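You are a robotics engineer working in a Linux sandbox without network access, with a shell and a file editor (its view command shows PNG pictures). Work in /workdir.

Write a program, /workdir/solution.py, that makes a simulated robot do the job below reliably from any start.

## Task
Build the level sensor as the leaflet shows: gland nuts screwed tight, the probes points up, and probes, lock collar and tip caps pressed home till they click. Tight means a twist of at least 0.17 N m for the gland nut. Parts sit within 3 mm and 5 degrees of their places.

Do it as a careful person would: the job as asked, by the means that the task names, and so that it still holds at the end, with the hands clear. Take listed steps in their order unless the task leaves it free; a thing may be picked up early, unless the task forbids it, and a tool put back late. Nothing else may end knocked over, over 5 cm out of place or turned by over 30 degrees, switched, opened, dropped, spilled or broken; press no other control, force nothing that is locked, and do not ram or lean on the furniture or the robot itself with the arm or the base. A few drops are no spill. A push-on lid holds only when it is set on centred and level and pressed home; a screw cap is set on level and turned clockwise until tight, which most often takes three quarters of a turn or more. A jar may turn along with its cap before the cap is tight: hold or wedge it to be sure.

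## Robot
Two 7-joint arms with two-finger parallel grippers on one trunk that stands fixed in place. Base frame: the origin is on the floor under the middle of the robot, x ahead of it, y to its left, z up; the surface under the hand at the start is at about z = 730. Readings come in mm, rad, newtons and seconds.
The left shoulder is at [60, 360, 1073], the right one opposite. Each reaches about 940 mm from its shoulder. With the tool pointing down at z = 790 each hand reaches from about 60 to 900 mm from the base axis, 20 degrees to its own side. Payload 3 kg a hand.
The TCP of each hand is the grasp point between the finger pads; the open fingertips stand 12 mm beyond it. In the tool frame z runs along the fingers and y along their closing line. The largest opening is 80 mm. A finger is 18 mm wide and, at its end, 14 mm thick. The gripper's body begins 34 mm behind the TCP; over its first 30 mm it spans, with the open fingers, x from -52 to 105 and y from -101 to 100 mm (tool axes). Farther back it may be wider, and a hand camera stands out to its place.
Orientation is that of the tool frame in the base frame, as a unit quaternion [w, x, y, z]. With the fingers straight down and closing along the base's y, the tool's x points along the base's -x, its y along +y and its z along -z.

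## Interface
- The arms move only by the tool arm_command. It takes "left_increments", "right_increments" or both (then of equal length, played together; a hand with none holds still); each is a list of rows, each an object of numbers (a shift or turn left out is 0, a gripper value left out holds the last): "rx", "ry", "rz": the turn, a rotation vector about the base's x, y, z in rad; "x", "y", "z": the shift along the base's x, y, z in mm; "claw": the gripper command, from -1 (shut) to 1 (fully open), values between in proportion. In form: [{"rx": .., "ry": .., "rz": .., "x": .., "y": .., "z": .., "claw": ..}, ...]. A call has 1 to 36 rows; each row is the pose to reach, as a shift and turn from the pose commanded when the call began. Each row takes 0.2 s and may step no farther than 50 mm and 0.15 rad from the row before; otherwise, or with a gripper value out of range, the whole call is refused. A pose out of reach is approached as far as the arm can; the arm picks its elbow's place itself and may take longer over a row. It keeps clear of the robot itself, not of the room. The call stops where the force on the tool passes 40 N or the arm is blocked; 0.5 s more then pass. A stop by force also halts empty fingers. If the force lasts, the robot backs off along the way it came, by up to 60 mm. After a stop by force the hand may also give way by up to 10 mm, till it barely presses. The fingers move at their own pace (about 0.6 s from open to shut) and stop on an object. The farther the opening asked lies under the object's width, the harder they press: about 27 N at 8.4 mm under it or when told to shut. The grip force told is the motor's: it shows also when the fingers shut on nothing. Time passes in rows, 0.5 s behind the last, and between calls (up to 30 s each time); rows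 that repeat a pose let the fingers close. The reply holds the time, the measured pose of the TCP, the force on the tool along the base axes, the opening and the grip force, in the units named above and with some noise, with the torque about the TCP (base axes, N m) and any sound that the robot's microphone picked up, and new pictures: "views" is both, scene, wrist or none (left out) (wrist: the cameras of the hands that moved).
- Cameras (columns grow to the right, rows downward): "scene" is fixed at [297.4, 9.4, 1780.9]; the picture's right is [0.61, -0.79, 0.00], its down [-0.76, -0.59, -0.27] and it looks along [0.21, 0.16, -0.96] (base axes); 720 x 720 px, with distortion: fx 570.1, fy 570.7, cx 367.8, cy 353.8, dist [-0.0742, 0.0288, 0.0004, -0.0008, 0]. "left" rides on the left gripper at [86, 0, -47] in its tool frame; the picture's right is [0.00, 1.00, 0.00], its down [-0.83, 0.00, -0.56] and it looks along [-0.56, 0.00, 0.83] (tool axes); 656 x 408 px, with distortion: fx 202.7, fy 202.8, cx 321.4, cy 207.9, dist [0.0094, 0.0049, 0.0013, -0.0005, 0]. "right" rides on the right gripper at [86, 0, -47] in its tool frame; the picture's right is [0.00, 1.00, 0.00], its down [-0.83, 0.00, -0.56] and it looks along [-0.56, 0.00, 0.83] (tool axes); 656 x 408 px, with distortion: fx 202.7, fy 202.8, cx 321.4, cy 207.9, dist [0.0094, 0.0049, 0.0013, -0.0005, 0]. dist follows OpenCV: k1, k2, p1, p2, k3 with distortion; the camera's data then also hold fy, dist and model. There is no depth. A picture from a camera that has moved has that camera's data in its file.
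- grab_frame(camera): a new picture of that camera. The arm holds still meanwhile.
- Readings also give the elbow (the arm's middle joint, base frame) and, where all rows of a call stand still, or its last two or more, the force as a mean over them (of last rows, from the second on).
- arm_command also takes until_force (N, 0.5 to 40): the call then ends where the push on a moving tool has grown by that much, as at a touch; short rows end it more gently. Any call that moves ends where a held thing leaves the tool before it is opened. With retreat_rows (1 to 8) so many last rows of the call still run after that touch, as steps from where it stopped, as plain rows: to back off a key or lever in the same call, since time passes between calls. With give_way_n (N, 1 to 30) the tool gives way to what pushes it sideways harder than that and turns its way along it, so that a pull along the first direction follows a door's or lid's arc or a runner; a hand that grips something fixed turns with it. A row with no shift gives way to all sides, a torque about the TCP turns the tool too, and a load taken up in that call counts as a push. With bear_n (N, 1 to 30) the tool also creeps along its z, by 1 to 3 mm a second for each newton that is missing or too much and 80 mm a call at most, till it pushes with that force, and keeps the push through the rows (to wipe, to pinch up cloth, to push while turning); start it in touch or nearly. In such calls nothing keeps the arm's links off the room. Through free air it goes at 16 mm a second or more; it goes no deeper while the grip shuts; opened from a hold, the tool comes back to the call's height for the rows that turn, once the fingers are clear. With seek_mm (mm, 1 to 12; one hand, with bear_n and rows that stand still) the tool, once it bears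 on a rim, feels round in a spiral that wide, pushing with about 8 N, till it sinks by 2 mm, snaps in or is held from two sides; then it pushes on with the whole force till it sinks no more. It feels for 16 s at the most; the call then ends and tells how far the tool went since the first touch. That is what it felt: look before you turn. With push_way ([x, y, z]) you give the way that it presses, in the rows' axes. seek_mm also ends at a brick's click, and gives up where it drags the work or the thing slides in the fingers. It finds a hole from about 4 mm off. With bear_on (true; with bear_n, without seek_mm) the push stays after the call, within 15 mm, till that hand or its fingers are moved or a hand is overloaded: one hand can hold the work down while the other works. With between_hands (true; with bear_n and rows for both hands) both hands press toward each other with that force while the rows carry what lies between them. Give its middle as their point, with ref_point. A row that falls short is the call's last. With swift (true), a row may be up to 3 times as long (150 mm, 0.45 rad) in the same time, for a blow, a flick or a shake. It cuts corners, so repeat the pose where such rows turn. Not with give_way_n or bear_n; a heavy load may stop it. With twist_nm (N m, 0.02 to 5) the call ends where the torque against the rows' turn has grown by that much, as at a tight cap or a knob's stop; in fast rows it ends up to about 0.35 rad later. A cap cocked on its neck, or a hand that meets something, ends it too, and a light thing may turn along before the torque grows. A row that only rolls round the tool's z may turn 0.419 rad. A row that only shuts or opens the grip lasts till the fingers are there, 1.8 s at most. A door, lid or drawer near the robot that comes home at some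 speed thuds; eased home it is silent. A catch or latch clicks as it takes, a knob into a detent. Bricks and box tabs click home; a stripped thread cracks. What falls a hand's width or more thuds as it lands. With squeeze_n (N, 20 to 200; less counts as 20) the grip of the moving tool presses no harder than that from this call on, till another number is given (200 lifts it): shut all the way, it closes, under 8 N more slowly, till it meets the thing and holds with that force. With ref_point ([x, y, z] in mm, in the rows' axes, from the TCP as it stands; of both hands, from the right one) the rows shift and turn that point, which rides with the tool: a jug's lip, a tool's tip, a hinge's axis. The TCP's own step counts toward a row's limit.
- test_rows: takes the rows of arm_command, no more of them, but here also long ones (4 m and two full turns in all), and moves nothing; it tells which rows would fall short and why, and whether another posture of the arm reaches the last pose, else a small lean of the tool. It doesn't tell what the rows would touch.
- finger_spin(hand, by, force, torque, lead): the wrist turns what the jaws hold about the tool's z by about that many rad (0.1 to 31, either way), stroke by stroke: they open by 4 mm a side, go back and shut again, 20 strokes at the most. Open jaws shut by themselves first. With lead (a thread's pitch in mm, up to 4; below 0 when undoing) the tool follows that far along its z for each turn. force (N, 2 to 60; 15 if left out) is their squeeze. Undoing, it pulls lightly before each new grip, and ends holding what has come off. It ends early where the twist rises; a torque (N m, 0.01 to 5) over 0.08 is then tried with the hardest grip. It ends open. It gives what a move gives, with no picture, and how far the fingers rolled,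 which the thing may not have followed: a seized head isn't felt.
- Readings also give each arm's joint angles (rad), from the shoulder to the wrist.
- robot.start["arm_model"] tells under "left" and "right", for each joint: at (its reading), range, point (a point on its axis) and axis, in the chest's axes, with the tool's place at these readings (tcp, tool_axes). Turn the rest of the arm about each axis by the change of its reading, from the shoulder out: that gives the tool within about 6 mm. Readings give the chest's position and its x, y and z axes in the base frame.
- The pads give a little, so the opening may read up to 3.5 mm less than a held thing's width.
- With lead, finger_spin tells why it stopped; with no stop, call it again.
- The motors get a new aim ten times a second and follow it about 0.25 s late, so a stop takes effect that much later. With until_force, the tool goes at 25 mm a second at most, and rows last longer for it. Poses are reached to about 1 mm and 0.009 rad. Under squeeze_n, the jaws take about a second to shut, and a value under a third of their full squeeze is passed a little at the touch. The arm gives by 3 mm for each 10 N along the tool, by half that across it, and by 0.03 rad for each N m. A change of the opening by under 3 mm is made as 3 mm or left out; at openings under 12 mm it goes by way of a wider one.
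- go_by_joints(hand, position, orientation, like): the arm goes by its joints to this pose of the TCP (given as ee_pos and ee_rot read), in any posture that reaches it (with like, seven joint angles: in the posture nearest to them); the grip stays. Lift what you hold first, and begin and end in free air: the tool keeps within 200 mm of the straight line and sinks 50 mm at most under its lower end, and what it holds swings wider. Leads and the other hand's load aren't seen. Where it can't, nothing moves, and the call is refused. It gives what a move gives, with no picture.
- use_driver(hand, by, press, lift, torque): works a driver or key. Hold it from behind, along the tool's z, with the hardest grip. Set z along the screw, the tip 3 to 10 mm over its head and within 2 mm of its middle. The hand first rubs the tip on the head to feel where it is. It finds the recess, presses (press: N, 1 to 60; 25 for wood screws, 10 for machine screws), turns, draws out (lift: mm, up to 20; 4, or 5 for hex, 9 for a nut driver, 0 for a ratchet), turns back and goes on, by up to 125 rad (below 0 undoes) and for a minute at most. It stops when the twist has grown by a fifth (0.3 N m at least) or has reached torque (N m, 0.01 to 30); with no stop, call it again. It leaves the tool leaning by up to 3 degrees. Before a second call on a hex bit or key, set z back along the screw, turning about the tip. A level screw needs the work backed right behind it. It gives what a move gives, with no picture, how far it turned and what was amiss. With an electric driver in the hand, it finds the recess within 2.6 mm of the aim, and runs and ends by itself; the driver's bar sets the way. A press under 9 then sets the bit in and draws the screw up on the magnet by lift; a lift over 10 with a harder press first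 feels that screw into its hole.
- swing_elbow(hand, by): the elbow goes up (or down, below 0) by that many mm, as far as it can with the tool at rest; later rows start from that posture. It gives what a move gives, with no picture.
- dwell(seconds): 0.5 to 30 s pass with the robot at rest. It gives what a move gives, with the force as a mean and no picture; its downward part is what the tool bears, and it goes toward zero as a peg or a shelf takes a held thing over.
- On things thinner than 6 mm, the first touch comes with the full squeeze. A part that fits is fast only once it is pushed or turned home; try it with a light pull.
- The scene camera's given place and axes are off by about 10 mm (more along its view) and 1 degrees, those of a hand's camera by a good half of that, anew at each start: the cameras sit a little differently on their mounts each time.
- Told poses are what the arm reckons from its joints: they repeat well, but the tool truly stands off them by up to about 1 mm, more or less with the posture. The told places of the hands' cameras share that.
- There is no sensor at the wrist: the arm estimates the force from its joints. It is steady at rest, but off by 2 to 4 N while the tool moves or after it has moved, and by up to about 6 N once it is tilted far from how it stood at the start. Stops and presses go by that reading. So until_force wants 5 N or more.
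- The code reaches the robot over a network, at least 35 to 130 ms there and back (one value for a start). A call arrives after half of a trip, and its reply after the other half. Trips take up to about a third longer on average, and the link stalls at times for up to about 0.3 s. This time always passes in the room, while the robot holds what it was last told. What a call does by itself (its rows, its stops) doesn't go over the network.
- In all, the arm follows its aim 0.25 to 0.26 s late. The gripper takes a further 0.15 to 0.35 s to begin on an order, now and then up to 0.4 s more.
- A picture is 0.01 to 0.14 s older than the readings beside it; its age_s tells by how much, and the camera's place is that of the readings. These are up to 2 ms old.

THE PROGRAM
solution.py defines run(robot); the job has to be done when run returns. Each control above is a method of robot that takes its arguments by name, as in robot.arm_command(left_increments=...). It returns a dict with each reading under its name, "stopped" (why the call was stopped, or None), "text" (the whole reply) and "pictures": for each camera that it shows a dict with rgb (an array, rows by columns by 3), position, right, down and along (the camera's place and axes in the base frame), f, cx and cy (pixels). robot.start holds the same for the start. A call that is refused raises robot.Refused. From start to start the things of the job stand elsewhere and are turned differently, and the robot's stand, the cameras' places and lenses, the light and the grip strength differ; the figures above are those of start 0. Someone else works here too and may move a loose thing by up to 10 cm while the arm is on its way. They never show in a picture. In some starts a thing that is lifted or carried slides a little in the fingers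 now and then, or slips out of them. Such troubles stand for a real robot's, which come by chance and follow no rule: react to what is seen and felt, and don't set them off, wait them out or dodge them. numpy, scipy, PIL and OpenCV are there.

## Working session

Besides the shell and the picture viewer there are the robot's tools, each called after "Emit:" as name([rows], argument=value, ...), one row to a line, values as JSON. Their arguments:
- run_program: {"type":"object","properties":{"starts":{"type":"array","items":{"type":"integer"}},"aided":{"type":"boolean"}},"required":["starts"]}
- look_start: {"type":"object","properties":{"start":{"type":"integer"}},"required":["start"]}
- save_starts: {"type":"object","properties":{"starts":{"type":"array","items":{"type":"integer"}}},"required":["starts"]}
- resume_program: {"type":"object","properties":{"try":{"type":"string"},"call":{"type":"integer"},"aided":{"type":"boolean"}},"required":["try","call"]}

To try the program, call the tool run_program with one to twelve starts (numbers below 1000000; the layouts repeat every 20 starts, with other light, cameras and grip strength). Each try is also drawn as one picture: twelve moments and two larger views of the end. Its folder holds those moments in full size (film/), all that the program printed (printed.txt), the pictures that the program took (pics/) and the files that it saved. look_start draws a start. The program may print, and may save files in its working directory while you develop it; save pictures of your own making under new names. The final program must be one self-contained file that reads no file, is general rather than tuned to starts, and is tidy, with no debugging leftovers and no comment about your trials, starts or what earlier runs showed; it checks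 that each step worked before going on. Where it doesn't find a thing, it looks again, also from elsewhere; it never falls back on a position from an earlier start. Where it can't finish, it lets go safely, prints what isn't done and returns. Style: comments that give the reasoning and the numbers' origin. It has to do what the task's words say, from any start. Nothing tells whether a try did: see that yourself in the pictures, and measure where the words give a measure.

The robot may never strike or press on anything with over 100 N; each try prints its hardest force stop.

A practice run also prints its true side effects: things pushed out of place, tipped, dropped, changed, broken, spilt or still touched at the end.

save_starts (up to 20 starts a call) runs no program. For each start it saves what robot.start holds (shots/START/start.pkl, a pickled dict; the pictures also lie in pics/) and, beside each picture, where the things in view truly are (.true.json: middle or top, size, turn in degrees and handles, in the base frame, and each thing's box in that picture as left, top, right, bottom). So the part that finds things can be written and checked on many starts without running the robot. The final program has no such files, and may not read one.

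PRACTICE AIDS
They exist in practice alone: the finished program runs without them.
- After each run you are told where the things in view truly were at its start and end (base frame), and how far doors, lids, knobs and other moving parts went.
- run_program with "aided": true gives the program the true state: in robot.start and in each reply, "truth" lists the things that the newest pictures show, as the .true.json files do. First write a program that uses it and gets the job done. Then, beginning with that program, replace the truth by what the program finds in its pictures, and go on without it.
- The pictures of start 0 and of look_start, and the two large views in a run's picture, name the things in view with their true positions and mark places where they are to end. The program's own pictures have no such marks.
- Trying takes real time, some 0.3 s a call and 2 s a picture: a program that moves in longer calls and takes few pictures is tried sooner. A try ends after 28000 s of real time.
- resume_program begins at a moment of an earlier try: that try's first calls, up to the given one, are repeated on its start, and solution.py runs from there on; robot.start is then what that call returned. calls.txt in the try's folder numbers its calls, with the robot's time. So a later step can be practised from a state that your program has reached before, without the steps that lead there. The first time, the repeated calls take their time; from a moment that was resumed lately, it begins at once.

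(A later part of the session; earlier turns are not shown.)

```bash
cd /workdir && sed -n 300,570p src/70_job.py
```

```text
        fit = max(stories, key=lambda story: story[0])[1]
        hand.regrip(fit.part.pose)
        return fit.score

    # -- Putting down --------------------------------------------------------

    def plan_puts(self, hand, seat, grip, step=15):
        """The stances from which a part in this grip can go into its seat."""
        shape, mouth, lean = seat.shape, self.work.mouth(seat), upright_lean(grip)
        lopsided = not shape.round and abs(grip[0, 3]) > 16   # the plate would droop
        if abs(grip[1, 2]) > 0.5 or lopsided or abs(lean) > (115 if shape.height > 20 else 38):
            return []
        yaws = bearing(mouth[:, 0]) + np.arange(0, 360, step if shape.round else 180)
        gaps = [shape.width, shape.width + 9]
        may_fall = 0 if seat.fastening != 'lay' else 30 if shape.round else 6
        choices = []
        for stance in (carrying(grip, mouth, yaw) for yaw in yaws):
            home = stance.raised(seat.foot - seat.mouth)
            cost = hand.strain(stance.raised(25)) + hand.strain(home) + 0.1 * abs(lean) + 15 * (lean < -45)
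            if cost < np.inf and self.rooms[0].lift(home, gaps) <= may_fall:
                cramped = self.rooms[1].lift(home, gaps) > may_fall
                across = abs(np.cos(np.radians(stance.yaw - bearing(mouth[:, 0]))))   # the row hides itself lengthwise
                choices.append(Choice(cost + 12 * cramped + 6 * across, stance.raised(12), home))
        return choices

    def free_spots(self, part):
        """(cost, place, yaws of the hand) for putting a part aside."""
        hand, plank, tabletop = self.hand, self.scene.boards[0], self.crew.tabletop
        if part.shape is PLATE and part.contains(self.scene.slots(plank)[1].middle, 10):
            # The probes keep the hand from the plate's middle. On the gasket's empty ribs it is clear of them.
            return [(0, self.scene.slots(plank)[0].foot, [hand.stance.yaw])]
        edge, things = tabletop.room([part])
        size = part.shape.size / 2
        cost = (np.maximum(size + 140 - things, 0) + 3 * np.maximum(size + 60 - edge, 0) + 1e4 * (edge < 35)
                + np.maximum(abs(tabletop.distance(hand.shoulder) - 530) - 150, 0)
                + 3 * np.maximum(270 - tabletop.distance(hand.other_rest), 0) + 0.1 * tabletop.distance(part.middle))
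        if hand in part.failed or apart(hand.shoulder, self.work.head.foot) > 770:   # let the other hand have a go
            cost += 0.5 * np.maximum(np.maximum(*[tabletop.distance(each.shoulder) for each in self.crew.hands]), 700)
        return [(1e4 - score, np.array([*place, TABLE]), range(0, 360, 30))
                for score, place, _ in tabletop.chart.peaks(lambda _: 1e4 - cost, [0], 60, 8 + 2 * part.detours)]

    def set_down(self):
        """Put the load on a free spot. A part that can only go in upright is put as upright as the hand
        can lean near the table; the others may also lie, and a probe has to."""
        hand, part, shape = self.hand, self.hand.load, self.hand.load.shape
        tilts = [-90, 90] if shape is PROBE else [0, -90, 90] if shape.round and shape.height > 20 else [0]
        aims = [wrap(upright_lean(hand.grip) + tilt) for tilt in tilts] if abs(hand.grip[1, 2]) < 0.5 else [0]
        leans = {(lean, abs(lean - aim) + 0.2 * abs(lean)) for aim in aims for lean in np.clip(aim, -20, (50, 70))}
        room, choices = Clearance(self.scene, 3, [part], hand), []
        for (cost, spot, yaws), (lean, lean_cost) in itertools.product(self.free_spots(part), leans):
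            for yaw in yaws:
                turned_so = Stance(np.zeros(3), yaw, lean).pose @ hand.grip
                points = carry(turned_so, shape.solids[0][0])
                stance = Stance(spot - (*points.mean(0)[:2], points[:, 2].min()), yaw, lean)
                lift = max(room.lift(stance, [hand.gap + 9], hand.load_points), 0)
                awkward = self.chance.uniform(0, 1 + 10 * part.detours)
                if shape.round and tilt_of(turned_so) > 45:   # it is best taken up again leaning in from its top
                    again = Stance(spot + turned_so[:3, 2] * shape.height / 3, bearing(turned_so[:, 2]), 48)
                    awkward += min(hand.strain(again) + 100 * (room.lift(again.raised(25), [20]) > 0), 100)
                if lift < 14:
                    choices.append(Choice(cost + 3 * lean_cost + lift ** 2 / 4 + hand.strain(stance) + awkward,
                                          stance.raised(lift + STANDOFF), stance.raised(lift)))
        part.detours += 1
        hand.travel(choices)
        hand.lower(STANDOFF + 8, force=6, pace=3)
        hand.release()

    def site_head(self):
        """Stand the head between the boards where both hands reach it at full height, with room
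        for them all round. Tells whether it stands so."""
        head, tabletop = self.work.head, self.crew.tabletop
        self.tidy_up(HEAD)
        if not self.hand.load:
            self.locate(HEAD)
        edge, things = tabletop.room([head])
        x, y = np.moveaxis(tabletop.chart.xy, 2, 0)
        far = np.maximum(*[tabletop.distance(hand.shoulder) for hand in self.crew.hands])
        between = (self.scene.boards[1].foot[1] < y) & (y < self.scene.boards[0].foot[1])

        def merit(yaw):
            to_edge, to_things = (tabletop.least_along(layer, yaw, 2 * PITCH) for layer in (edge, things))
            shortfalls = ((far - 680, 1), (170 - to_things, 0.5), (88 - to_things, 5), (62 - to_edge, 5),
                          (420 - x, 1), (self.scene.table[0, 0] + 115 - x, 5))
            return (1e4 * between - 0.1 * far - 0.3 * abs(yaw)
                    - sum(weight * np.maximum(short, 0) for short, weight in shortfalls))

        score, place, yaw = tabletop.chart.peaks(merit, [0, -20, -40], 50)[0]
        if not self.hand.load:
            now = merit(wrap(bearing(head.pose[:, 0]), 180))[tabletop.distance(head.foot) < 8].max()
            if now > score - 15 and tilt_of(head.pose) < 4:
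                head.pose, self.fresh = frame((*head.foot[:2], TABLE), bearing(head.pose[:, 0])), None
                head.pose = with_gland_ahead(head, self.inspect())
                return True
            self.fetch(head)
        hand = self.hand
        stances = [carrying(hand.grip, frame((*place, TABLE)), yaw + turn) for turn in (0, 180)]
        hand.travel([Choice(hand.strain(stance) + 0.1 * abs(hand.wound(stance).yaw - hand.stance.yaw),
                            stance.raised(12), stance) for stance in stances])
        hand.lower(22, force=7, pace=3)
        hand.release()
        return False

    # -- Building ------------------------------------------------------------

    def build_in(self, seat):
        """One go at getting a part into its seat; tells whether it is home."""
        work, self.snaps = self.work, self.link.snaps
        self.tidy_up(seat.shape)
        if not self.hand.load:
            spare = self.spare(seat.shape)
            self.crew.turn_to(self.crew.hand_for(spare.middle) if spare and not self.goes else self.hand)
            views, part = self.inspect(), work.built.get(seat)
            if self.goes and (seat not in work.clicked or seat in work.doubted):   # a click is proof enough
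                part = work.found_in(seat, views)
            part = part or self.locate(seat.shape)
            if not work.is_in(part, seat):
                work.fast.discard(seat)
            elif work.is_home(work.built.setdefault(seat, part), seat):
                part.pose = work.home(seat)
                return True
            if seat.fastening != 'screw' or seat not in work.built:
                self.fetch(part, seat)

        hand = self.hand
        if hand.load and not work.is_in(hand.load, seat):
            work.built.pop(seat, None)
            self.rooms = [Clearance(self.scene, margin, [hand.load]) for margin in (1.5, 4)]
            choices = self.plan_puts(hand, seat, hand.grip)
            if not choices or hand.offers > 1 + (seat.shape is PROBE):
                hand.load.failed += [hand] * (hand.offers > 0)
                self.set_down()
                return False
            self.offer(seat, choices)
        self.fresh = None
        {'lay': self.lay, 'screw': self.screw, 'click': self.click}[seat.fastening](seat)
        return False

    def offer(self, seat, choices):
        """Bring the load to its seat and feel for the way in."""
        hand, part, work = self.hand, self.hand.load, self.work
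        hand.offers, self.fresh = hand.offers + 1, None
        if not part.shape.round:   # a bar hides the work from the camera, so look from beside it
            choices = [each._replace(stance=each.stance.shifted(side * 80 * each.stance.pose[:3, 1] + 15 * UP))
                       for each in choices for side in (-1, 1)]
        choice = hand.travel(choices)
        view = hand.look()
        if self.regard(view) < 0.49 and part.shape is PROBE:   # one that hangs straight scores 0.6 to 0.85
            hand.offers = PATIENCE
            hand.rise(45)   # it may have slid down into its nut
            raise Mishap('the probe hangs askew in the fingers')
        if not work.track([view]) and abs(choice.then.lean) < 25 and hand.offers == 1:
            work.find_again(hand)

        mouth, yaw = work.mouth(seat), choice.then.yaw
        if not part.shape.round:
            yaw += wrap(bearing(mouth[:, 0]) - bearing(part.pose[:, 0]), 180)
        hover, depth = 10, min(0.25 * (seat.mouth - seat.foot), 8) + 1.5
        hand.move(carrying(hand.grip, mouth, yaw).raised(hover), pace=20)
        # A probe finds its hole from 1.2 mm off, the other parts from 1.8. Pads and
        # camera fix the foot better sideways than in the direction of the view.
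        reach, doubt, tries = (1.2, (1.8, 0.9), 24) if part.shape is PROBE else (1.8, (1.5, 1.1), 9)
        target, misses = frame(mouth[:3, 3], yaw), []
        while len(misses) < tries:
            aim = carry(target, (*next_try(misses, reach, doubt), 0))
            hand.settle(lambda: aim + UP * hover - part.foot)
            misses.append(carry(inverse(target), part.foot)[:2])
            hand.lower(hover + depth + 2, force=6, pace=2)
            if part.foot[2] < aim[2] - depth + 1.5:
                return
            if part.foot[2] > aim[2] + 1:   # nothing is there to touch: the part has slid down in the fingers
                hand.regrip(frame(UP * (aim[2] - part.foot[2])) @ part.pose)
            hover = HOVER
            hand.rise(aim[2] + hover + 1.5 - part.foot[2])
        self.withdraw(seat, 'did not go in')

    def withdraw(self, seat, reason):
        hand, part = self.hand, self.hand.load
        hand.rise(TABLE + seat.mouth + 15 - part.foot[2])
        if part.shape is CAP:
            hand.regrip(part.end_for_end().pose)   # its ends look much alike: it may be the closed one
        raise Mishap(f'the {seat} {reason}')

    def let_go(self, seat, pose):
        part = self.work.built[seat] = self.hand.load
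        self.hand.release()
        part.pose = pose

    def lay(self, seat):
        """Let the part down as far as the hand can follow; it slides the rest."""
        hand = self.hand
        depth = hand.load.foot[2] - TABLE - seat.foot
        room = Clearance(self.scene, 1.5, [hand.load])
        hindered = room.lift(hand.stance.raised(-depth), [hand.gap, hand.gap + 9])
        hand.lower(depth - max(hindered, -1), force=9, pace=2)
        self.let_go(seat, self.work.home(seat))

    def click(self, seat):
        hand, part, work, idle = self.hand, self.hand.load, self.work, self.hand.push
        home = TABLE + seat.foot
        stuck = hand.lower(part.foot[2] - home - 9, force=8) and part.foot[2] > home + 16
        for force in (18, 23, 28):   # the fits take at 10 to 20 N
            if self.link.snaps == self.snaps and not stuck:
                hand.lower(max(part.foot[2] - home, 0) + 8, force=max(force - hand.push + idle, 5), pace=1.5)
        if self.link.snaps == self.snaps and seat not in work.fast:
            self.withdraw(seat, 'did not click')
        work.doubted = [other for other in work.doubted if other != seat]
        work.fast.add(seat)
        # The arm is a spring of 0.3 mm a newton along the tool and half that across it. Take off the
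        # push, all but what its reading may be off: a pull of 7 N would draw the probe.
        hand.rise((hand.push - idle - 4) * 0.15 * (1 + abs(hand.tool[2, 2])))
        self.let_go(seat, work.home(seat))

    def screw(self, seat):
        hand, work = self.hand, self.work
        if hand.load:
            hand.lower(hand.load.foot[2] - TABLE - seat.foot - 4.5, force=5, pace=1.5)
            self.let_go(seat, hand.load.pose)
        nut = work.built[seat]
        place = np.array([*work.mouth(seat)[:2, 3], nut.foot[2] + NUT.hold + PAD_MIDDLE])
        if abs(hand.stance.lean) > 4 or np.linalg.norm(hand.stance.place - place) > 5:
            hand.travel([Choice(hand.strain(stance), stance, gap=NUT.width + 9)
                         for stance in (Stance(place, yaw) for yaw in range(0, 360, 30))])
        for _ in range(3):   # it takes some 27 rad, and one call makes 18
            hand.move(Stance(place, hand.stance.yaw), pace=5)
            hand.settle(lambda: place - hand.stance.place)
            # The thread's pitch is 1.5 mm. The torque asked leaves room over the 0.17 N m that count as tight.
            stopped = self.link.call('finger_spin', hand=hand.side, by=31, force=15, torque=0.25, lead=1.5)
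            twist = re.search(r'about ([\d.]+) N m', str(stopped))
            if 'rose to the torque' in str(stopped) or twist and float(twist.group(1)) >= 0.2:
                work.fast.add(seat)
            place[2] = hand.stance.place[2]
            hand.open(NUT.width + 9)   # a spin that breaks off leaves the jaws shut
            hand.rise(STANDOFF)
            hand.unwind()
            if stopped or place[2] < TABLE + seat.foot + NUT.hold:
                break

    def build(self):
        if not (self.persist(self.take_stock) and self.persist(self.site_head)):
            return
        for _ in range(2 * len(SEATS)):   # some may have to be pressed again
            seat = self.work.next_seat()
            if not seat:
                return
            self.work.done.discard(seat)
            if not self.persist(self.build_in, seat):
                return
            self.work.done.add(seat)

    def clear_hands(self):
        for hand in sorted(self.crew.hands, key=lambda hand: hand is not self.hand):
            try:
                if hand.load:
                    self.set_down()
                hand.park()
            except Mishap as mishap:
                print(f'Could not clear the {hand.side} hand: {mishap}.')

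    def report(self):
        missing = [str(seat) for seat in SEATS if not (self.work and seat in self.work.done)]
        if self.work and self.work.loose:
            missing.append('a click fit that was heard to come loose')
        print('Not done: ' + '; '.join(missing) + '.' if missing else 'The level sensor is built.')


def run(robot):
    job = Job(robot)
    job.build()
    job.clear_hands()
    job.report()
```

```bash
cd /workdir && cat src/40_scene.py
```

```text
# ---------------------------------------------------------------------------
# The scene: all that is known to be on the table.
# ---------------------------------------------------------------------------

Fit = namedtuple('Fit', 'part score')

SEEN = 0.4   # fits to the real parts score 0.5 to 0.8, fits to anything else under 0.35


class Scene:
    def __init__(self):
        self.boards, self.parts = [], []
        self.astray = []   # parts that were dropped, or weren't seen where they had been
        self.table = np.array([[-2e3, -2e3], [2e3, 2e3]])   # its near right and far left corner

    def lose(self, part):
        self.parts.remove(part)
        self.astray.append(part)
        part.sought = None

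    def regain(self, part, pose):
        self.astray = [other for other in self.astray if other is not part]
        self.parts = [other for other in self.parts if other is not part] + [part]
        part.pose = pose

    def move_board(self, plank, pose):
        """Put a board in another place, along with what stands on it."""
        change = pose @ inverse(plank.pose)
        for part in self.parts + self.astray:
            if (np.abs(carry(inverse(plank.pose), part.middle)[:2]) < (130, 125)).all():
                part.pose = change @ part.pose
        plank.pose = pose

    def within_room(self, points):
        """Walls stand behind and left of the table, and a rack right of its far half."""
        (near, right), far_left = self.table
        in_rack = (points[:, 0] > near + 380) & (points[:, 1] < right)
        return not ((points[:, :2] > far_left - 10).any() or in_rack.any())

    def ground(self, without=()):
        """The relief of all that is broad enough for a part to rest on."""
        broad = [thing for thing in self.boards + self.parts
                 if not thing.shape.round and thing.shape is not LEAFLET and thing not in without]
        return Relief([thing.solids[0] for thing in broad], 0.5)

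    def on_table(self, points, inset=8):
        """The table's near and right edges are light strips, much like a probe."""
        return ((points[..., :2] > self.table[0] + inset) & (points[..., :2] < self.table[1])).all(-1)

    def solids(self, without=()):
        """The convex pieces that block the view. The thin pins don't, and parts may stand on them."""
        return ([solid for each in self.boards for solid in each.solids[1:] if np.ptp(solid[:, 0]) > 5]
                + [solid for part in self.parts if part not in without for solid in part.solids])

    def relief(self, margin, without=()):
        unseen = [part for part in self.astray if part.stands_tall]   # they may well be there all the same
        return Relief([carry(thing.pose, points) for thing in self.boards + self.parts + unseen
                       if thing not in without for points in thing.shape.bulk], margin)

    def masks(self, part, views, without=()):
        """For each view, the pixels where nothing is in front of the part."""
        solids, masks = self.solids(without), []
        for view in views:
            eye = view.camera()[:3, 3]
            masks.append(view.clear_of([solid for solid in solids if hides(solid, part, eye)]))
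        return masks

    def fit(self, part, views, doubt, masks=None, pivot=None, reaches=(6, 3, 2, 2)):
        """Move a copy of the part onto its edges in the views. `doubt` is how far it may
        shift along and turn about the axes of `pivot`; those of the base if left out."""
        masks = masks or self.masks(part, views, [part])
        pivot = frame(part.middle) if pivot is None else pivot
        local = inverse(pivot) @ part.pose
        drawn = {view: part.outlines_from(view) for view in views}

        def outlines(x, view):
            pose = pivot @ nudge(x) @ local
            return [(view.project(carry(pose, points)), material) for points, material in drawn[view]]

        x, on_edges = adjust(outlines, doubt, views, masks, reaches)
        moved = Part(part.shape, pivot @ nudge(x) @ local)
        return Fit(moved, on_edges * np.sqrt((streak if part.shape is PROBE else contrast)(moved, views, masks)))

    def slots(self, plank):
        """The parts as they stand on a board before anything has been taken from it."""
        return [Part(shape, plank.pose @ frame(place, 90)) for shape, *place in SLOTS[plank.shape]]

    def discover(self, shape, middle, reach, views, count):
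        """Up to `count` things of this shape that the scene doesn't hold yet."""
        spots = self.spots(shape, middle, reach, views, 2 * count + 1)
        spots += [[part] for plank in self.boards for part in self.slots(plank)
                  if part.shape is shape and apart(part.middle, middle) < reach]
        found, ground = [], self.ground()
        for part, score in sorted((self.best(guesses, views) for guesses in spots), key=lambda fit: -fit.score):
            known = any(other.contains(part.middle, 5 * (other.shape is shape))
                        for other in self.parts + found if other.shape is not LEAFLET)
            sunk = part.middle[2] < ground.at(part.middle) - 2
            if score > SEEN and self.on_table(part.middle, 8 if shape is PROBE else -4) and not (known or sunk):
                found.append(part)
        return found[:count]

    def spots(self, shape, middle, reach, views, count, without=()):
        """Where the colour of this shape gathers, as lists of the poses that it may have there."""
        alike = [part.solids[0] for part in self.parts if part not in without and part.shape in (shape, LEAFLET)]
        if shape is CAP:
            alike += [solid for plank in self.boards for solid, (_, material) in zip(plank.solids, plank.shape.solids)
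                      if material == 'black']
        masks, ground = [view.clear_of(alike) for view in views], self.ground(without)
        if not shape.small and shape is not HEAD:
            return [[part] for part in self.hunt(shape, middle, reach, views, masks, count, without)]

        if shape is HEAD:   # slanting views smear it out; where all of them agree, it is
            chart = Chart(middle, reach, 4)
            layer = np.mean([chart.of('blue', TABLE + z, views, masks) for z in (4, 22, 40)], 0) ** 2
            found = chart.peaks(lambda yaw: chart.cover(layer, yaw, HEAD.length, HEAD.width),
                                range(0, 180, 5), 15, count)
            return [[resting(HEAD, place, TABLE, yaw)] for score, place, yaw in found if score > 0.12]

        chart = Chart(middle, reach, 2)
        layer = chart.of(shape.material, ground.at(chart.xy) + shape.width / 2, views, masks)
        found = chart.peaks(lambda yaw: chart.patch(layer, yaw, 0.9 * shape.size, 0.9 * shape.width, 6),
                            range(0, 180, 15), 15, count)
        return [[resting(shape, place, ground.at(place), *attitude)
                 for attitude in [(0, 0), (0, 180), *itertools.product(yaw + np.arange(0, 360, 45), (45, 90))]]
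                for score, place, yaw in found if score > 0.12]

    def hunt(self, shape, middle, reach, views, masks, count, without):
        """A long thing may lean any way. Lay it through pairs of points that have its colour, and
        let the best of these trials climb to where the colour is on its body and not round it."""
        material, chance = 'glint' if shape is PROBE else shape.material, np.random.default_rng(0)
        rim = np.array([shape.size / 2 + 6, shape.width / 2 + 4, 0])
        body = block((0.48 * -shape.size, 0.48 * shape.size), np.array([-0.3, 0.3]) * shape.width, (0, 0), 9)
        halo = block(*np.c_[-rim, rim], 9)
        halo, props = halo[(np.abs(halo[:, :2]) > rim[:2] - 0.1).any(1)], self.relief(3, without)
        ground = self.ground(without)

        def colour(points):
            possible = (points[..., 2] > ground.at(points) - 2) & self.on_table(points)
            return np.where(possible, likeness(material, points, views, masks), -0.3)

        def merit(places, turns):
            on, around = (places[:, None] + np.einsum('nij,mj->nmi', turns.as_matrix(), each) for each in (body, halo))
            afloat = (on[..., 2] - props.at(on)).min(1) - shape.width / 2
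            return colour(on).mean(1) - likeness(material, around, views, masks).mean(1) - ramp(afloat, 2, 60)

        points = chance.uniform((-reach, -reach, 0), (reach, reach, 1), (1000, 1000, 3)) + (*middle[:2], 0)
        points[..., 2] = ground.at(points) + 0.5 * shape.size * points[..., 2] ** 2   # most of a thing lies low
        points = points.reshape(-1, 3)[np.argsort(-colour(points).ravel())[:1200]]
        first, second = points[chance.integers(len(points), size=(2, 20000))]
        x, y, z = (second - first).T
        turns = Rotation.from_euler('ZYX', np.c_[np.arctan2(y, x), -np.arctan2(z, np.hypot(x, y)),
                                                 chance.uniform(-1.6, 1.6, len(x))])
        places = (first + second) / 2
        order = np.argsort(-merit(places, turns))
        order = order[np.sort(np.unique(np.round(places[order] / 25), axis=0, return_index=True)[1])[:30]]
        places, turns = places[order], turns[order]
        for scale in np.geomspace(1, 0.15, 12):
            steps = scale * chance.normal(0, (25, 1 + shape.width / 8, 4, 0.5, 0.06, 0.06), (len(order), 60, 6))
            steps *= chance.random(steps.shape) < 0.5
            steps[:, 0], parents = 0, np.repeat(np.arange(len(order)), 60)
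            shifts, twists = np.split(steps.reshape(-1, 6), 2, axis=1)
            places = places[parents] + turns[parents].apply(shifts)
            turns = turns[parents] * Rotation.from_rotvec(twists)
            merits = merit(places, turns)
            order = merits.reshape(-1, 60).argmax(1) + 60 * np.arange(len(order))
            places, turns, merits = places[order], turns[order], merits[order]

        found = []
        for index in np.argsort(-merits):
            pose = pose_of(places[index], turns[int(index)].as_matrix())
            pose = pose @ frame(tilt=90) if shape.round else pose @ frame(roll=180 * (pose[2, 2] < 0))
            part = Part(shape, pose @ frame((0, 0, -shape.height / 2)))
            if merits[index] > 0.15 and all(np.linalg.norm(part.middle - other.middle) > 25 for other in found):
                found.append(part)
        return found[:count]

    def best(self, guesses, views, without=()):
        """The best fit that comes of these guesses at one thing."""
        shape = guesses[0].shape
        masks = self.masks(guesses[0], views, without)
        tipping = 20 if shape.small else 6
        doubt = (4, 4, 4, tipping, tipping, 20)
        if shape is PROBE and guesses[0].stands_tall:   # holder and head keep it upright; lines near it mislead
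            guesses = [Part(shape, frame(guess.middle + (x, y, -shape.height / 2)))
                       for guess in guesses for x, y in itertools.product((0, -2.5, 2.5), repeat=2)]
            doubt = (2, 2, 0, 0, 0, 0)
        fits = [self.fit(guess, views, doubt, masks, reaches=(7, 4, 3) if shape.width < 30 else (12, 8, 5, 3))
                for guess in guesses]
        fits = [self.fit(fit.part, views, doubt, masks, reaches=(4, 3, 2, 2))
                for fit in sorted(fits, key=lambda fit: -fit.score)[:3]]
        best = max(fits, key=lambda fit: fit.score)
        if best.part.stands_tall:
            return best

        # Most things stand or lie level; the pictures have to show it clearly if one doesn't.
        fits = [best]
        if shape.round:
            fits.append(self.fit(best.part.end_for_end(), views, doubt, masks, reaches=(3, 2, 2)))
        ranked, ground = [(fit.score, fit) for fit in fits], self.ground(without)
        props = ground if shape.small else self.relief(0.5, without)
        for part in [fit.part for fit in fits] + (guesses if len(guesses) == 1 else []):
            tilt = 90 * round(tilt_of(part.pose) / 90) if shape.round else 0
            under = props.at(part.middle + (0 if shape.small else 0.6) * (carry(part.pose, shape.skin) - part.middle))
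            level = resting(shape, part.middle, under[under < part.middle[2] + 4].max(initial=TABLE),
                            bearing(part.axis if shape.round else part.pose[:, 0]), tilt)
            fit = self.fit(level, views, (3, 3, 0.7, 0, 0, 10), masks, reaches=(4, 3, 2, 2))
            if abs(fit.part.middle[2] - level.middle[2]) < 2.5:
                fit.part.pose[2, 3] = level.pose[2, 3]
            ranked.append((fit.score + ({0: 0.06, 90: 0.04, 180: 0}[tilt] if shape.round else 0.1), fit))

        def sunk(fit):
            return ground.at(fit.part.middle) + min(shape.width, shape.height) / 2 - fit.part.middle[2]

        best = max(ranked, key=lambda pair: pair[0] - (sunk(pair[1]) > 2))[1]
        best.part.pose[2, 3] += np.clip(sunk(best), 0, 2)
        return best


def hides(solid, part, eye):
    """Whether the solid is in front of the part: it is on the eye's side of the plane that parts them best."""
    own = part.solids[0]
    ring = np.array([heading(yaw) for yaw in range(0, 360, 15)])
    normals = np.vstack([UP, -UP, ring, (ring if part.shape.round else ring[:, ::-1]) @ part.pose[:3, :3].T])
    near, far = (solid @ normals.T).min(0), (own @ normals.T).max(0)
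    best = np.argmax(near - far)
    if near[best] - far[best] < -2.5:   # one is threaded through the other
        return np.ptp(solid[:, :2], axis=0).max() > np.ptp(own[:, :2], axis=0).max() and part.shape is not PROBE
    return eye @ normals[best] > far[best]


def contrast(part, views, masks):
    """How much more the part's colour shows on its body than just around it, from 0 to 1."""
    inside, around = [], []
    for view, mask in zip(views, masks):
        zones = np.zeros_like(mask)
        view.paint(zones, part.solids[0], 1, rim=3)
        view.paint(zones, part.solids[0], 2)
        inside.append(view.look(part.shape.material)[zones * mask == 2])
        around.append(view.look(part.shape.material)[zones * mask == 1])
    inside, around = np.concatenate(inside), np.concatenate(around)
    return max(inside.mean() - around.mean(), 0) if len(inside) and len(around) else 0


def streak(part, views, masks):
    """A probe mirrors its surroundings and has no colour of its own. This tells how
    much of it differs in the same way from what is on its left and on its right."""
    axis = carry(part.pose, np.outer(spread(0, part.shape.height - 8, 3), UP))
    differences = []
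    for view, mask in zip(views, masks):
        pixels = view.project(axis)
        aside = unit(np.cross(axis - view.camera()[:3, 3], part.axis))
        aside = view.project(axis + aside * part.shape.width / 2) - pixels
        aside *= 1 + 2 / np.maximum(np.linalg.norm(aside, axis=1), 0.1)[:, None]   # two pixels beyond its edge
        on, left, right = (view.colours(pixels + side * aside) for side in (0, -1, 1))
        differences.append(((on - left) * (on - right)).sum(1)[sample(mask, pixels) > 0])
    differences = np.concatenate(differences)
    return ramp(differences, 20, 150).sum() / max(len(differences), 15)


def by_its_ends(probe, views, masks):
    """Shift a fallen probe lengthwise, and turn it end for end if need be, till its light falls off as it should:
    at once at the foot, over 7.5 mm at the point. Blur spreads the light but keeps its sum. The score is about 1."""
    along, shifts = np.arange(-50, 250, 0.5), np.arange(-40, 40.1, 0.5)
    axis, merits = carry(probe.pose, np.outer(along, UP)), np.zeros((2, len(shifts)))
    for view, mask in zip(views, masks):
        eye = view.camera()[:3, 3]
        aside = unit(np.cross(axis - eye, probe.axis))
        pixels = view.project(axis[:, None] + spread(-6, 6, 0.25)[:, None] * aside[:, None])
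        pale = view.colours(pixels)[..., ::2].min(2)
        left, right = pale[:, :4].mean(1), pale[:, -4:].mean(1)
        light = np.maximum(pale - np.maximum(left, right)[:, None] - 5, 0).sum(1) / 4
        on_plain_ground = (sample(mask, pixels).min(1) > 0) & (np.abs(left - right) < 25) & (left < 150)
        for turned_round, (end, inward) in itertools.product((0, 1), ((0, 1), (PROBE.height, -1))):
            depth = inward * (along - end - shifts[:, None])
            window = on_plain_ground & (np.abs(depth - 4) < 9)
            model = window * ramp(depth, -0.5, 0.5 if (end > 0) == turned_round else 7.5)
            explained, flat = ((each @ light) ** 2 / ((each ** 2).sum(1) + 1e-9) for each in (model, 1. * window))
            merit = -np.log(1.02 - np.maximum(explained - flat, 0) / (window @ light ** 2 - flat + 300))
            sharpness = min(120 / np.linalg.norm(carry(probe.pose, UP * end) - eye), 1) ** 2
            merits[turned_round] += sharpness * (merit + 4 * maximum_filter1d(merit, 13))   # a view may be 3 mm off
    turned_round, index = np.unravel_index(np.argmax(merits), merits.shape)
    moved = Part(PROBE, probe.pose @ frame(UP * shifts[index]))
    return Fit(moved.end_for_end() if turned_round else moved, merits.max() / 60)


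class Relief:
    """The height of the things over each mm of the table, widened by a margin. A hand that
    is above it can also come and go straight up."""

    CORNER, SIZE = np.array([0, -700]), np.array([1200, 1800])

    def __init__(self, solids, margin):
        self.top = np.full(self.SIZE, TABLE, np.float32)
        for solid in sorted(solids, key=lambda solid: solid[:, 2].max()):
            hull = cv2.convexHull(np.round((solid[:, :2] - self.CORNER)[:, ::-1] * 8).astype(np.int32))
            cv2.fillConvexPoly(self.top, hull, solid[:, 2].max(), cv2.LINE_8, 3)
            cv2.polylines(self.top, [hull], True, solid[:, 2].max(), round(2 * margin), cv2.LINE_8, 3)

    def at(self, points):
        cells = np.clip(np.round(points[..., :2] - self.CORNER).astype(int), 0, self.SIZE - 1)
        return self.top[cells[..., 0], cells[..., 1]]

    def depth_of(self, points):
        return np.max(self.at(points) - points[:, 2])


# Palm, plug, camera and wrist in tool axes, as points so close that no probe slips between them.
HAND_BOXES = (((-32, 32), (-103, 103), (-160, -34)), ((-53, -25), (-21, 21), (-110, -44)),
              ((25, 106), (-24, 24), (-110, -34)), ((-60, 60), (-60, 60), (-270, -160)))
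HAND_BODY, HAND_CORNERS = (np.vstack([block(*box, step) for box in HAND_BOXES]) for step in (6, 300))
FOREARM = np.vstack([rod(55, spread(-60, 130, 24), (-back, 0)) for back in (0, 70, 140)])


@lru_cache(maxsize=None)
def finger_points(gap):
    return np.vstack([block(*box, 3) for box in finger_boxes(gap)])


class Clearance:
    """Tells how far a hand has to be raised to be clear of the scene. Its body, which is known less
    well than the fingers, keeps a wider margin, and the arm, which picks its own posture, the widest."""

    def __init__(self, scene, margin, without=(), hand=None):
        self.near, self.wide = (scene.relief(each, without) for each in (margin, margin + min(margin + 1, 6)))
        self.hand, self.widest = hand, hand and scene.relief(min(10 + 8 * margin, 100), without)

    def lift(self, stance, gaps, load=()):
        pose = stance.pose
        points = np.vstack([finger_points(round(gap)) for gap in gaps] + [np.reshape(load, (-1, 3))])
        return max(self.near.depth_of(carry(pose, points)) + 0.7, self.wide.depth_of(carry(pose, HAND_BODY)) + 3,
                   self.widest.depth_of(self.hand.forearm_points(stance)) + 12 if self.hand else -np.inf)
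```

```bash
cd /workdir && cat src/50_hand.py
```

```text
# ---------------------------------------------------------------------------
# The hands.
# ---------------------------------------------------------------------------

class Mishap(Exception):
    """Something went wrong that another go may put right."""

    weight = 1   # how many goes it counts for


class NoWay(Mishap):
    """None of the ways to do something is clear and in reach."""


class NotFound(Mishap):
    """A thing is nowhere on the table."""

    weight = 6


class Link:
    """The robot, its newest readings, and how often a click fit was heard to take or to come loose."""

    def __init__(self, robot):
        self.robot, self.reading, self.snaps, self.pops = robot, robot.start, 0, 0

    def call(self, control, **arguments):
        try:
            self.reading = getattr(self.robot, control)(**arguments)
        except self.robot.Refused as refusal:
            raise Mishap(f'the robot refused a move: {refusal}') from None
        heard = str(self.reading.get('heard', ''))
        self.snaps, self.pops = self.snaps + heard.count('snap'), self.pops + heard.count('pop')
        return self.reading['stopped']


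# One way to do something: the stance to go to, one that has to be in reach from
# there, the opening to arrive with and the width that the fingers will shut on.
Choice = namedtuple('Choice', 'cost stance then gap width', defaults=(None, None, None))


class Hand:
    WIDE = 80.
    SPAN = 712.   # from the shoulder to the wrist; the stretched arm makes 719

    def __init__(self, link, scene, side):
        self.link, self.scene, self.side = link, scene, side
        self.leftward = 1 if side == 'left' else -1
        self.shoulder = np.array(link.reading['chest position']) + (60, 360 * self.leftward, 0)
        # Each hand waits high over its own end of the table.
        self.rest, self.other_rest = (np.array([330., 90 + y * self.leftward, 1100.]) for y in (470, -470))
        self.easy_joints = list(link.reading[side + '_joint angles'])
        self.lens = Lens(link.reading['pictures'][side])
        self.margin = 30.   # until the camera is calibrated, things may stand 15 mm off
        self.load = self.grip = self.load_width = None   # the part in the fingers and its pose in tool axes
        self.offers = 0                                  # how often it has been brought to its seat in this grip

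    @property
    def tool(self):
        w, *xyz = self.link.reading[self.side + '_ee_rot']
        return pose_of(self.link.reading[self.side + '_ee_pos'], Rotation.from_quat([*xyz, w]).as_matrix())

    @property
    def gap(self):
        return self.link.reading[self.side + '_finger_gap']

    @property
    def push(self):
        return self.link.reading[self.side + '_ft_force'][2]

    @property
    def stance(self):
        return self.wound(Stance.of(self.tool))

    @property
    def load_points(self):
        return carry(self.grip, self.load.shape.skin) if self.load else ()

    def twist(self, stance):
        """How far the last joint is from the middle of its range, which runs 164 degrees each way."""
        return wrap(stance.yaw - bearing(stance.place - self.shoulder) + 45 * self.leftward)

    def wound(self, stance):
        """The same pose, with the whole turns of its yaw as the wrist has them."""
        return stance._replace(yaw=bearing(stance.place - self.shoulder) - 45 * self.leftward + self.twist(stance))

    def posture(self, stance):
        """With the elbow up: the wrist's place from the shoulder, the axis that it rolls about and the one that it
        bends about. It is 207 mm behind the TCP and 88 mm aside; upper arm and forearm are 327 and 393 mm long."""
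        along = stance.pose[:3, 2]
        behind = stance.place - 207 * along - self.shoulder
        aside = outward = unit(behind - (behind @ along) * along)
        for _ in range(2):
            wrist = behind - 88 * aside
            span = np.linalg.norm(wrist)
            dip = np.arccos(wrist[2] / span) + np.arccos(np.clip((span ** 2 + 393 ** 2 - 327 ** 2) / 786 / span, -1, 1))
            forearm = frame(yaw=bearing(wrist), tilt=np.degrees(dip) + 12)[:3, 2]   # the elbow is set off by 12 degrees
            aside = unit(forearm - (forearm @ along) * along) * np.sign(forearm @ outward)
        return wrist, forearm, np.cross(aside, along)

    def forearm_points(self, stance):
        """The wrist is a drum 110 mm thick; the forearm comes to it on the side toward the other arm."""
        wrist, forearm, hinge = self.posture(stance)
        axes = np.array([forearm, np.cross(hinge, forearm), -self.leftward * hinge])
        return self.shoulder + wrist + FOREARM @ axes

    def strain(self, stance):
        """A cost for stances near the limits of the arm, the other arm or the room."""
        wrist, forearm, _ = self.posture(stance)
        pose, span, twist = stance.pose, np.linalg.norm(wrist), abs(self.twist(stance))
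        crowding = 260 - apart(stance.place - 207 * pose[:3, 2], self.other_rest)   # the other hand bars the way up
        if not (200 < span < self.SPAN and twist <= 150 and crowding < 80
                and self.scene.within_room(carry(pose, HAND_CORNERS))):
            return np.inf
        # The wrist bends only one way from straight: down and toward the robot.
        bend = np.cross(forearm, pose[:3, 2]) @ heading(bearing(wrist) + 90)
        return (0.5 * max(span - self.SPAN + 25, 0) + 0.02 * twist + 0.2 * max(twist - 120, 0)
                + 100 * max(0.1 - bend, 0) + max(crowding, 0))

    def rows(self, path):
        start, last, rows = self.tool, np.zeros(3), []
        for stance in path:
            turn = Rotation.from_matrix(stance.pose[:3, :3] @ start[:3, :3].T).as_rotvec()
            if np.linalg.norm(turn - last) > np.pi:   # past half a turn, the vector would jump
                turn *= 1 - 2 * np.pi / np.linalg.norm(turn)
            last = turn
            rows.append(dict(zip(('x', 'y', 'z', 'rx', 'ry', 'rz'), [*(stance.place - start[:3, 3]), *turn])))
        return rows

    def send(self, rows, **options):
        """Play rows. With until_force, tells whether they ended at a touch; any other stop is a mishap."""
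        rows = [{name: float(value) for name, value in row.items()} for row in rows]
        stopped = self.link.call('arm_command', **{self.side + '_increments': rows}, **options)
        upset = stopped and 'until_force' not in options
        if self.load:
            self.load.pose = self.tool @ self.grip
            if upset:
                self.link.call('dwell', seconds=1.5)   # for the fingers to close, if they are empty
            if not self.shut_on(self.load_width):
                lost, self.load = self.load, None
                self.scene.lose(lost)
                raise Mishap(f'the {lost.shape.name} slipped out of the fingers')
        if upset:
            raise Mishap(f'the {self.side} arm was stopped: {stopped}')
        return bool(stopped)

    def shut_on(self, width):
        return abs(self.gap + 0.5 - width) < 2   # the pads give by about 0.5 mm

    def claw(self, gap):
        """Drive the fingers; tells whether they were left to finish. A stop by force halts them."""
        return not self.link.call('arm_command', **{self.side + '_increments': [{'claw': float(gap / 40 - 1)}]})

    def open(self, gap):
        gap = min(gap, self.WIDE)
        if abs(self.gap - gap) > 1.5 and not any(self.claw(gap) for _ in range(3)):
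            raise Mishap(f'the {self.side} fingers are blocked')

    def take(self, part, width):
        if not (self.claw(0) and self.shut_on(width)):
            self.open(max(self.gap, width) + 8)
            raise Mishap(f'the fingers did not shut on the {part.shape.name}')
        grip = inverse(self.tool) @ part.pose
        if part.shape is not HEAD and abs(grip[1, 2]) < 0.5:   # flat pads centre a thing and turn it parallel
            grip = frame((grip[0, 3], 0, grip[2, 3]), tilt=np.degrees(np.arctan2(grip[0, 2], grip[2, 2])))
        self.load, self.grip, self.load_width, self.offers = part, grip, width, 0
        part.pose = self.tool @ grip

    def regrip(self, pose):
        """Take note that the load sits otherwise in the fingers."""
        self.load.pose, self.grip = pose, inverse(self.tool) @ pose

    def release(self):
        self.load = None
        self.open(self.load_width + 9)

    def follow(self, *stances, pace=40.):
        """Go through these stances, `pace` mm to a row; tells whether the arm got there."""
        path = path_through([self.stance, *map(self.wound, stances)], pace, 7)
        for first in range(0, len(path), 35):
            stretch = path[first:first + 35]
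            rows = self.rows(stretch)
            self.send(rows + rows[-1:])
            short = inverse(self.tool) @ stretch[-1].pose
            if np.linalg.norm(short[:3, 3]) > 8 or Rotation.from_matrix(short[:3, :3]).magnitude() > 0.06:
                return False
        return True

    def move(self, stance, pace):
        if not self.follow(stance, pace=pace):
            raise NoWay(f'the {self.side} arm fell short')

    def settle(self, miss):
        """Shift till miss() is nought. The arm falls short of a small step, so it may take some goes."""
        for _ in range(3):
            if np.linalg.norm(miss()) > 0.3:
                self.send([dict(zip('xyz', miss()))] * 2)

    def rise(self, by):
        if by > 0.1:
            self.send([{'z': z} for z in spread(0, by, 15)[1:]])

    def lower(self, by, force, pace=4.):
        """Go straight down till the push has grown by `force`; tells whether it did."""
        return by > 0.1 and self.send([{'z': -z} for z in spread(0, by, max(pace, by / 35))[1:]], until_force=force)

    def route(self, goal, gap, room):
        """The way across from over the start to over the goal, no higher than the things on it call for.
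        A load is kept low, so that it hasn't far to fall, but over any small part that may have strayed."""
        start, goal = self.stance, self.wound(goal)
        inner = [start, goal]
        if abs(goal.yaw - start.yaw) > 20:   # a hand that leans far can't swing round, nor one near a wall
            inner = [end._replace(lean=np.clip(end.lean, -35, 35)) for end in inner]
            if not all(self.scene.within_room(carry(step.pose, HAND_CORNERS)) for step in path_through(inner, 30, 10)):
                inner = [end._replace(place=np.r_[np.clip(end.place[:2], *self.scene.table + ((0, 220), (-220, -220))),
                                                  end.place[2]]) for end in inner]
        corners = [end.raised(-end.place[2]) for end in (start, *inner, goal)]
        steps, load = [corners[0], *path_through(corners, 12, 4)], self.load_points
        # A load may slide down in the fingers by 9 mm, a probe by 25.
        over = 8 if not self.load else 35 if self.load.shape is PROBE else 18
        needs = np.array([room.lift(step, [gap], load) + over for step in steps])
        needs[0] = room.lift(steps[0], [self.gap, (self.gap + gap) / 2, gap], load) + over
        ends = np.maximum([start.place[2], goal.place[2]], needs[[0, -1]])
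        if self.load:
            needs[[0, -1]] = ends
            needs = np.maximum(needs, [TABLE + 32 - carry(step.pose, load)[:, 2].min() for step in steps])
            away = np.abs(np.subtract.outer(*[np.arange(len(steps))] * 2))
            heights = (needs - 18 * np.maximum(away - 2, 0)).max(1)   # it climbs steeply, and is up two steps early
        else:
            heights = np.linspace(*np.maximum(ends, needs.max()), len(steps))
        return [step.raised(height) for step, height in zip(steps, heights)]

    def reaches(self, way, ends):
        path = [way[0], *path_through(way, 90, 20)[-33:], *map(self.wound, ends)]
        rows = [{name: float(value) for name, value in row.items()} for row in self.rows(path)]
        return 'fall short' not in self.link.robot.test_rows(**{self.side + '_increments': rows})['text']

    def travel(self, choices, untangled=False):
        """Go by the cheapest of the choices that the arm can follow through, and return it."""
        room, failed = Clearance(self.scene, self.margin, [self.load], self), []
        for choice in sorted((each for each in choices if each.cost < np.inf), key=lambda each: each.cost):
            goal, gap = choice.stance, choice.gap or self.gap
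            if len(failed) > 20 or any(np.abs(goal.pose - other.pose)[:3, :3].max() < 0.1
                                       and apart(goal.place, other.place) < 30 for other in failed):
                continue
            way = self.route(goal, gap, room)
            if self.reaches(way, [goal, choice.then or goal]):
                self.rise(way[0].place[2] - self.stance.place[2])
                self.open(gap)
                if self.follow(*way[1:], pace=25 if self.load else 40) and self.descend(goal, room):
                    return choice
            failed.append(goal)
        if failed and not untangled:
            self.untangle()
            return self.travel(choices, untangled=True)
        raise NoWay(f'the {self.side} arm found no way to where it has to go')

    def descend(self, goal, room):
        """Go down so slowly that a hit would stay under 100 N, and in stages if the forearm
        has little room. Tells whether the arm got there."""
        cramped = room.widest.depth_of(self.forearm_points(goal)) > -12
        for stance in path_through([self.stance, self.wound(goal)], 60 if cramped else 1e3, 90):
            self.raise_elbow(30 if cramped else 120)
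            if self.stance.place[2] > stance.place[2] + 1.5 and not self.follow(stance, pace=14):
                return False
        return True

    def raise_elbow(self, allowed):
        """Left to itself the elbow drifts sideways, where the wall and the tall parts are."""
        aside = heading(bearing(carry(self.tool, (0, 0, -207)) - self.shoulder) + 90)
        if abs((self.link.reading[self.side + '_elbow'] - self.shoulder) @ aside) > allowed:
            with suppress(Mishap):
                self.link.call('swing_elbow', hand=self.side, by=250)

    def unwind(self):
        """Roll the wrist back to the middle of its range."""
        roll = self.leftward * (self.link.reading[self.side + '_joint angles'][6] + np.pi / 4)
        if abs(roll) > 0.2:
            self.send([dict(zip(('rx', 'ry', 'rz'), angle * self.tool[:3, 2])) for angle in spread(0, roll, 0.14)[1:]])

    def untangle(self):
        """Get back to a posture like the first. The move may sag by 50 mm, and the leaflet is 265 mm high."""
        height = TABLE + 340 + (self.load.shape.size if self.load else 0) / 2
        self.rise(height - self.stance.place[2])
        self.unwind()
        if self.stance.place[2] > height - 20:
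            self.link.call('go_by_joints', hand=self.side, position=[*map(float, self.rest[:2]), float(height + 30)],
                           orientation=[0, 0, 1, 0], like=self.easy_joints)

    def park(self):
        if apart(self.stance.place, self.rest) > 20:
            self.travel([Choice(abs(yaw), Stance(self.rest, yaw)) for yaw in (0, -45, 45)])

    def look(self):
        picture = self.link.robot.grab_frame(camera=self.side)['pictures'][self.side]
        return View(picture, self.lens, self.tool, self.gap)

    def look_round(self, target, count, rise=25., without=(), best_slant=30.):
        """Pictures of a place from different sides, as near as the surroundings allow. `rise` is the
        least height of the TCP over it. A slant of 30 degrees shows top and side, in the picture's middle."""
        gap, load = self.gap if self.load else self.WIDE, self.load_points
        room = Clearance(self.scene, self.margin, [self.load], self)
        blocking, choices = self.scene.relief(2, [self.load, *without]), []
        for yaw, ahead, lean in itertools.product(range(0, 360, 15), (130, 70, 25, -20, -70), (0, -25, 35)):
            stance = Stance(target + heading(yaw) * ahead + UP * rise, yaw, lean)   # leaning, the hand reaches further
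            stance = self.wound(stance.raised(max(room.lift(stance, [gap], load) + 9, 0)))
            sight = carry(stance.pose, (86, 0, -47)) - target
            slant = np.degrees(np.arctan2(-sight @ heading(yaw), sight[2]))
            hidden = blocking.depth_of(target + np.linspace(0.15, 1, 60)[:, None] * sight) > 0
            if -5 < slant + lean < 72:   # the picture's height
                cost = 0.3 * np.linalg.norm(sight) + abs(slant - best_slant) + 80 * hidden + 70 * bool(lean)
                choices.append(Choice(cost + self.strain(stance), stance, gap=gap))

        views, yaws = [], []
        for _ in range(count):
            def further_cost(yaw):
                alike = sum(max(75 - abs(wrap(yaw - used)), 0) for used in yaws)
                return 1.5 * alike + 0.1 * abs(yaw - self.stance.yaw)
            chosen = self.travel([each._replace(cost=each.cost + further_cost(each.stance.yaw)) for each in choices])
            yaws.append(chosen.stance.yaw)
            views.append(self.look())
        return views
```

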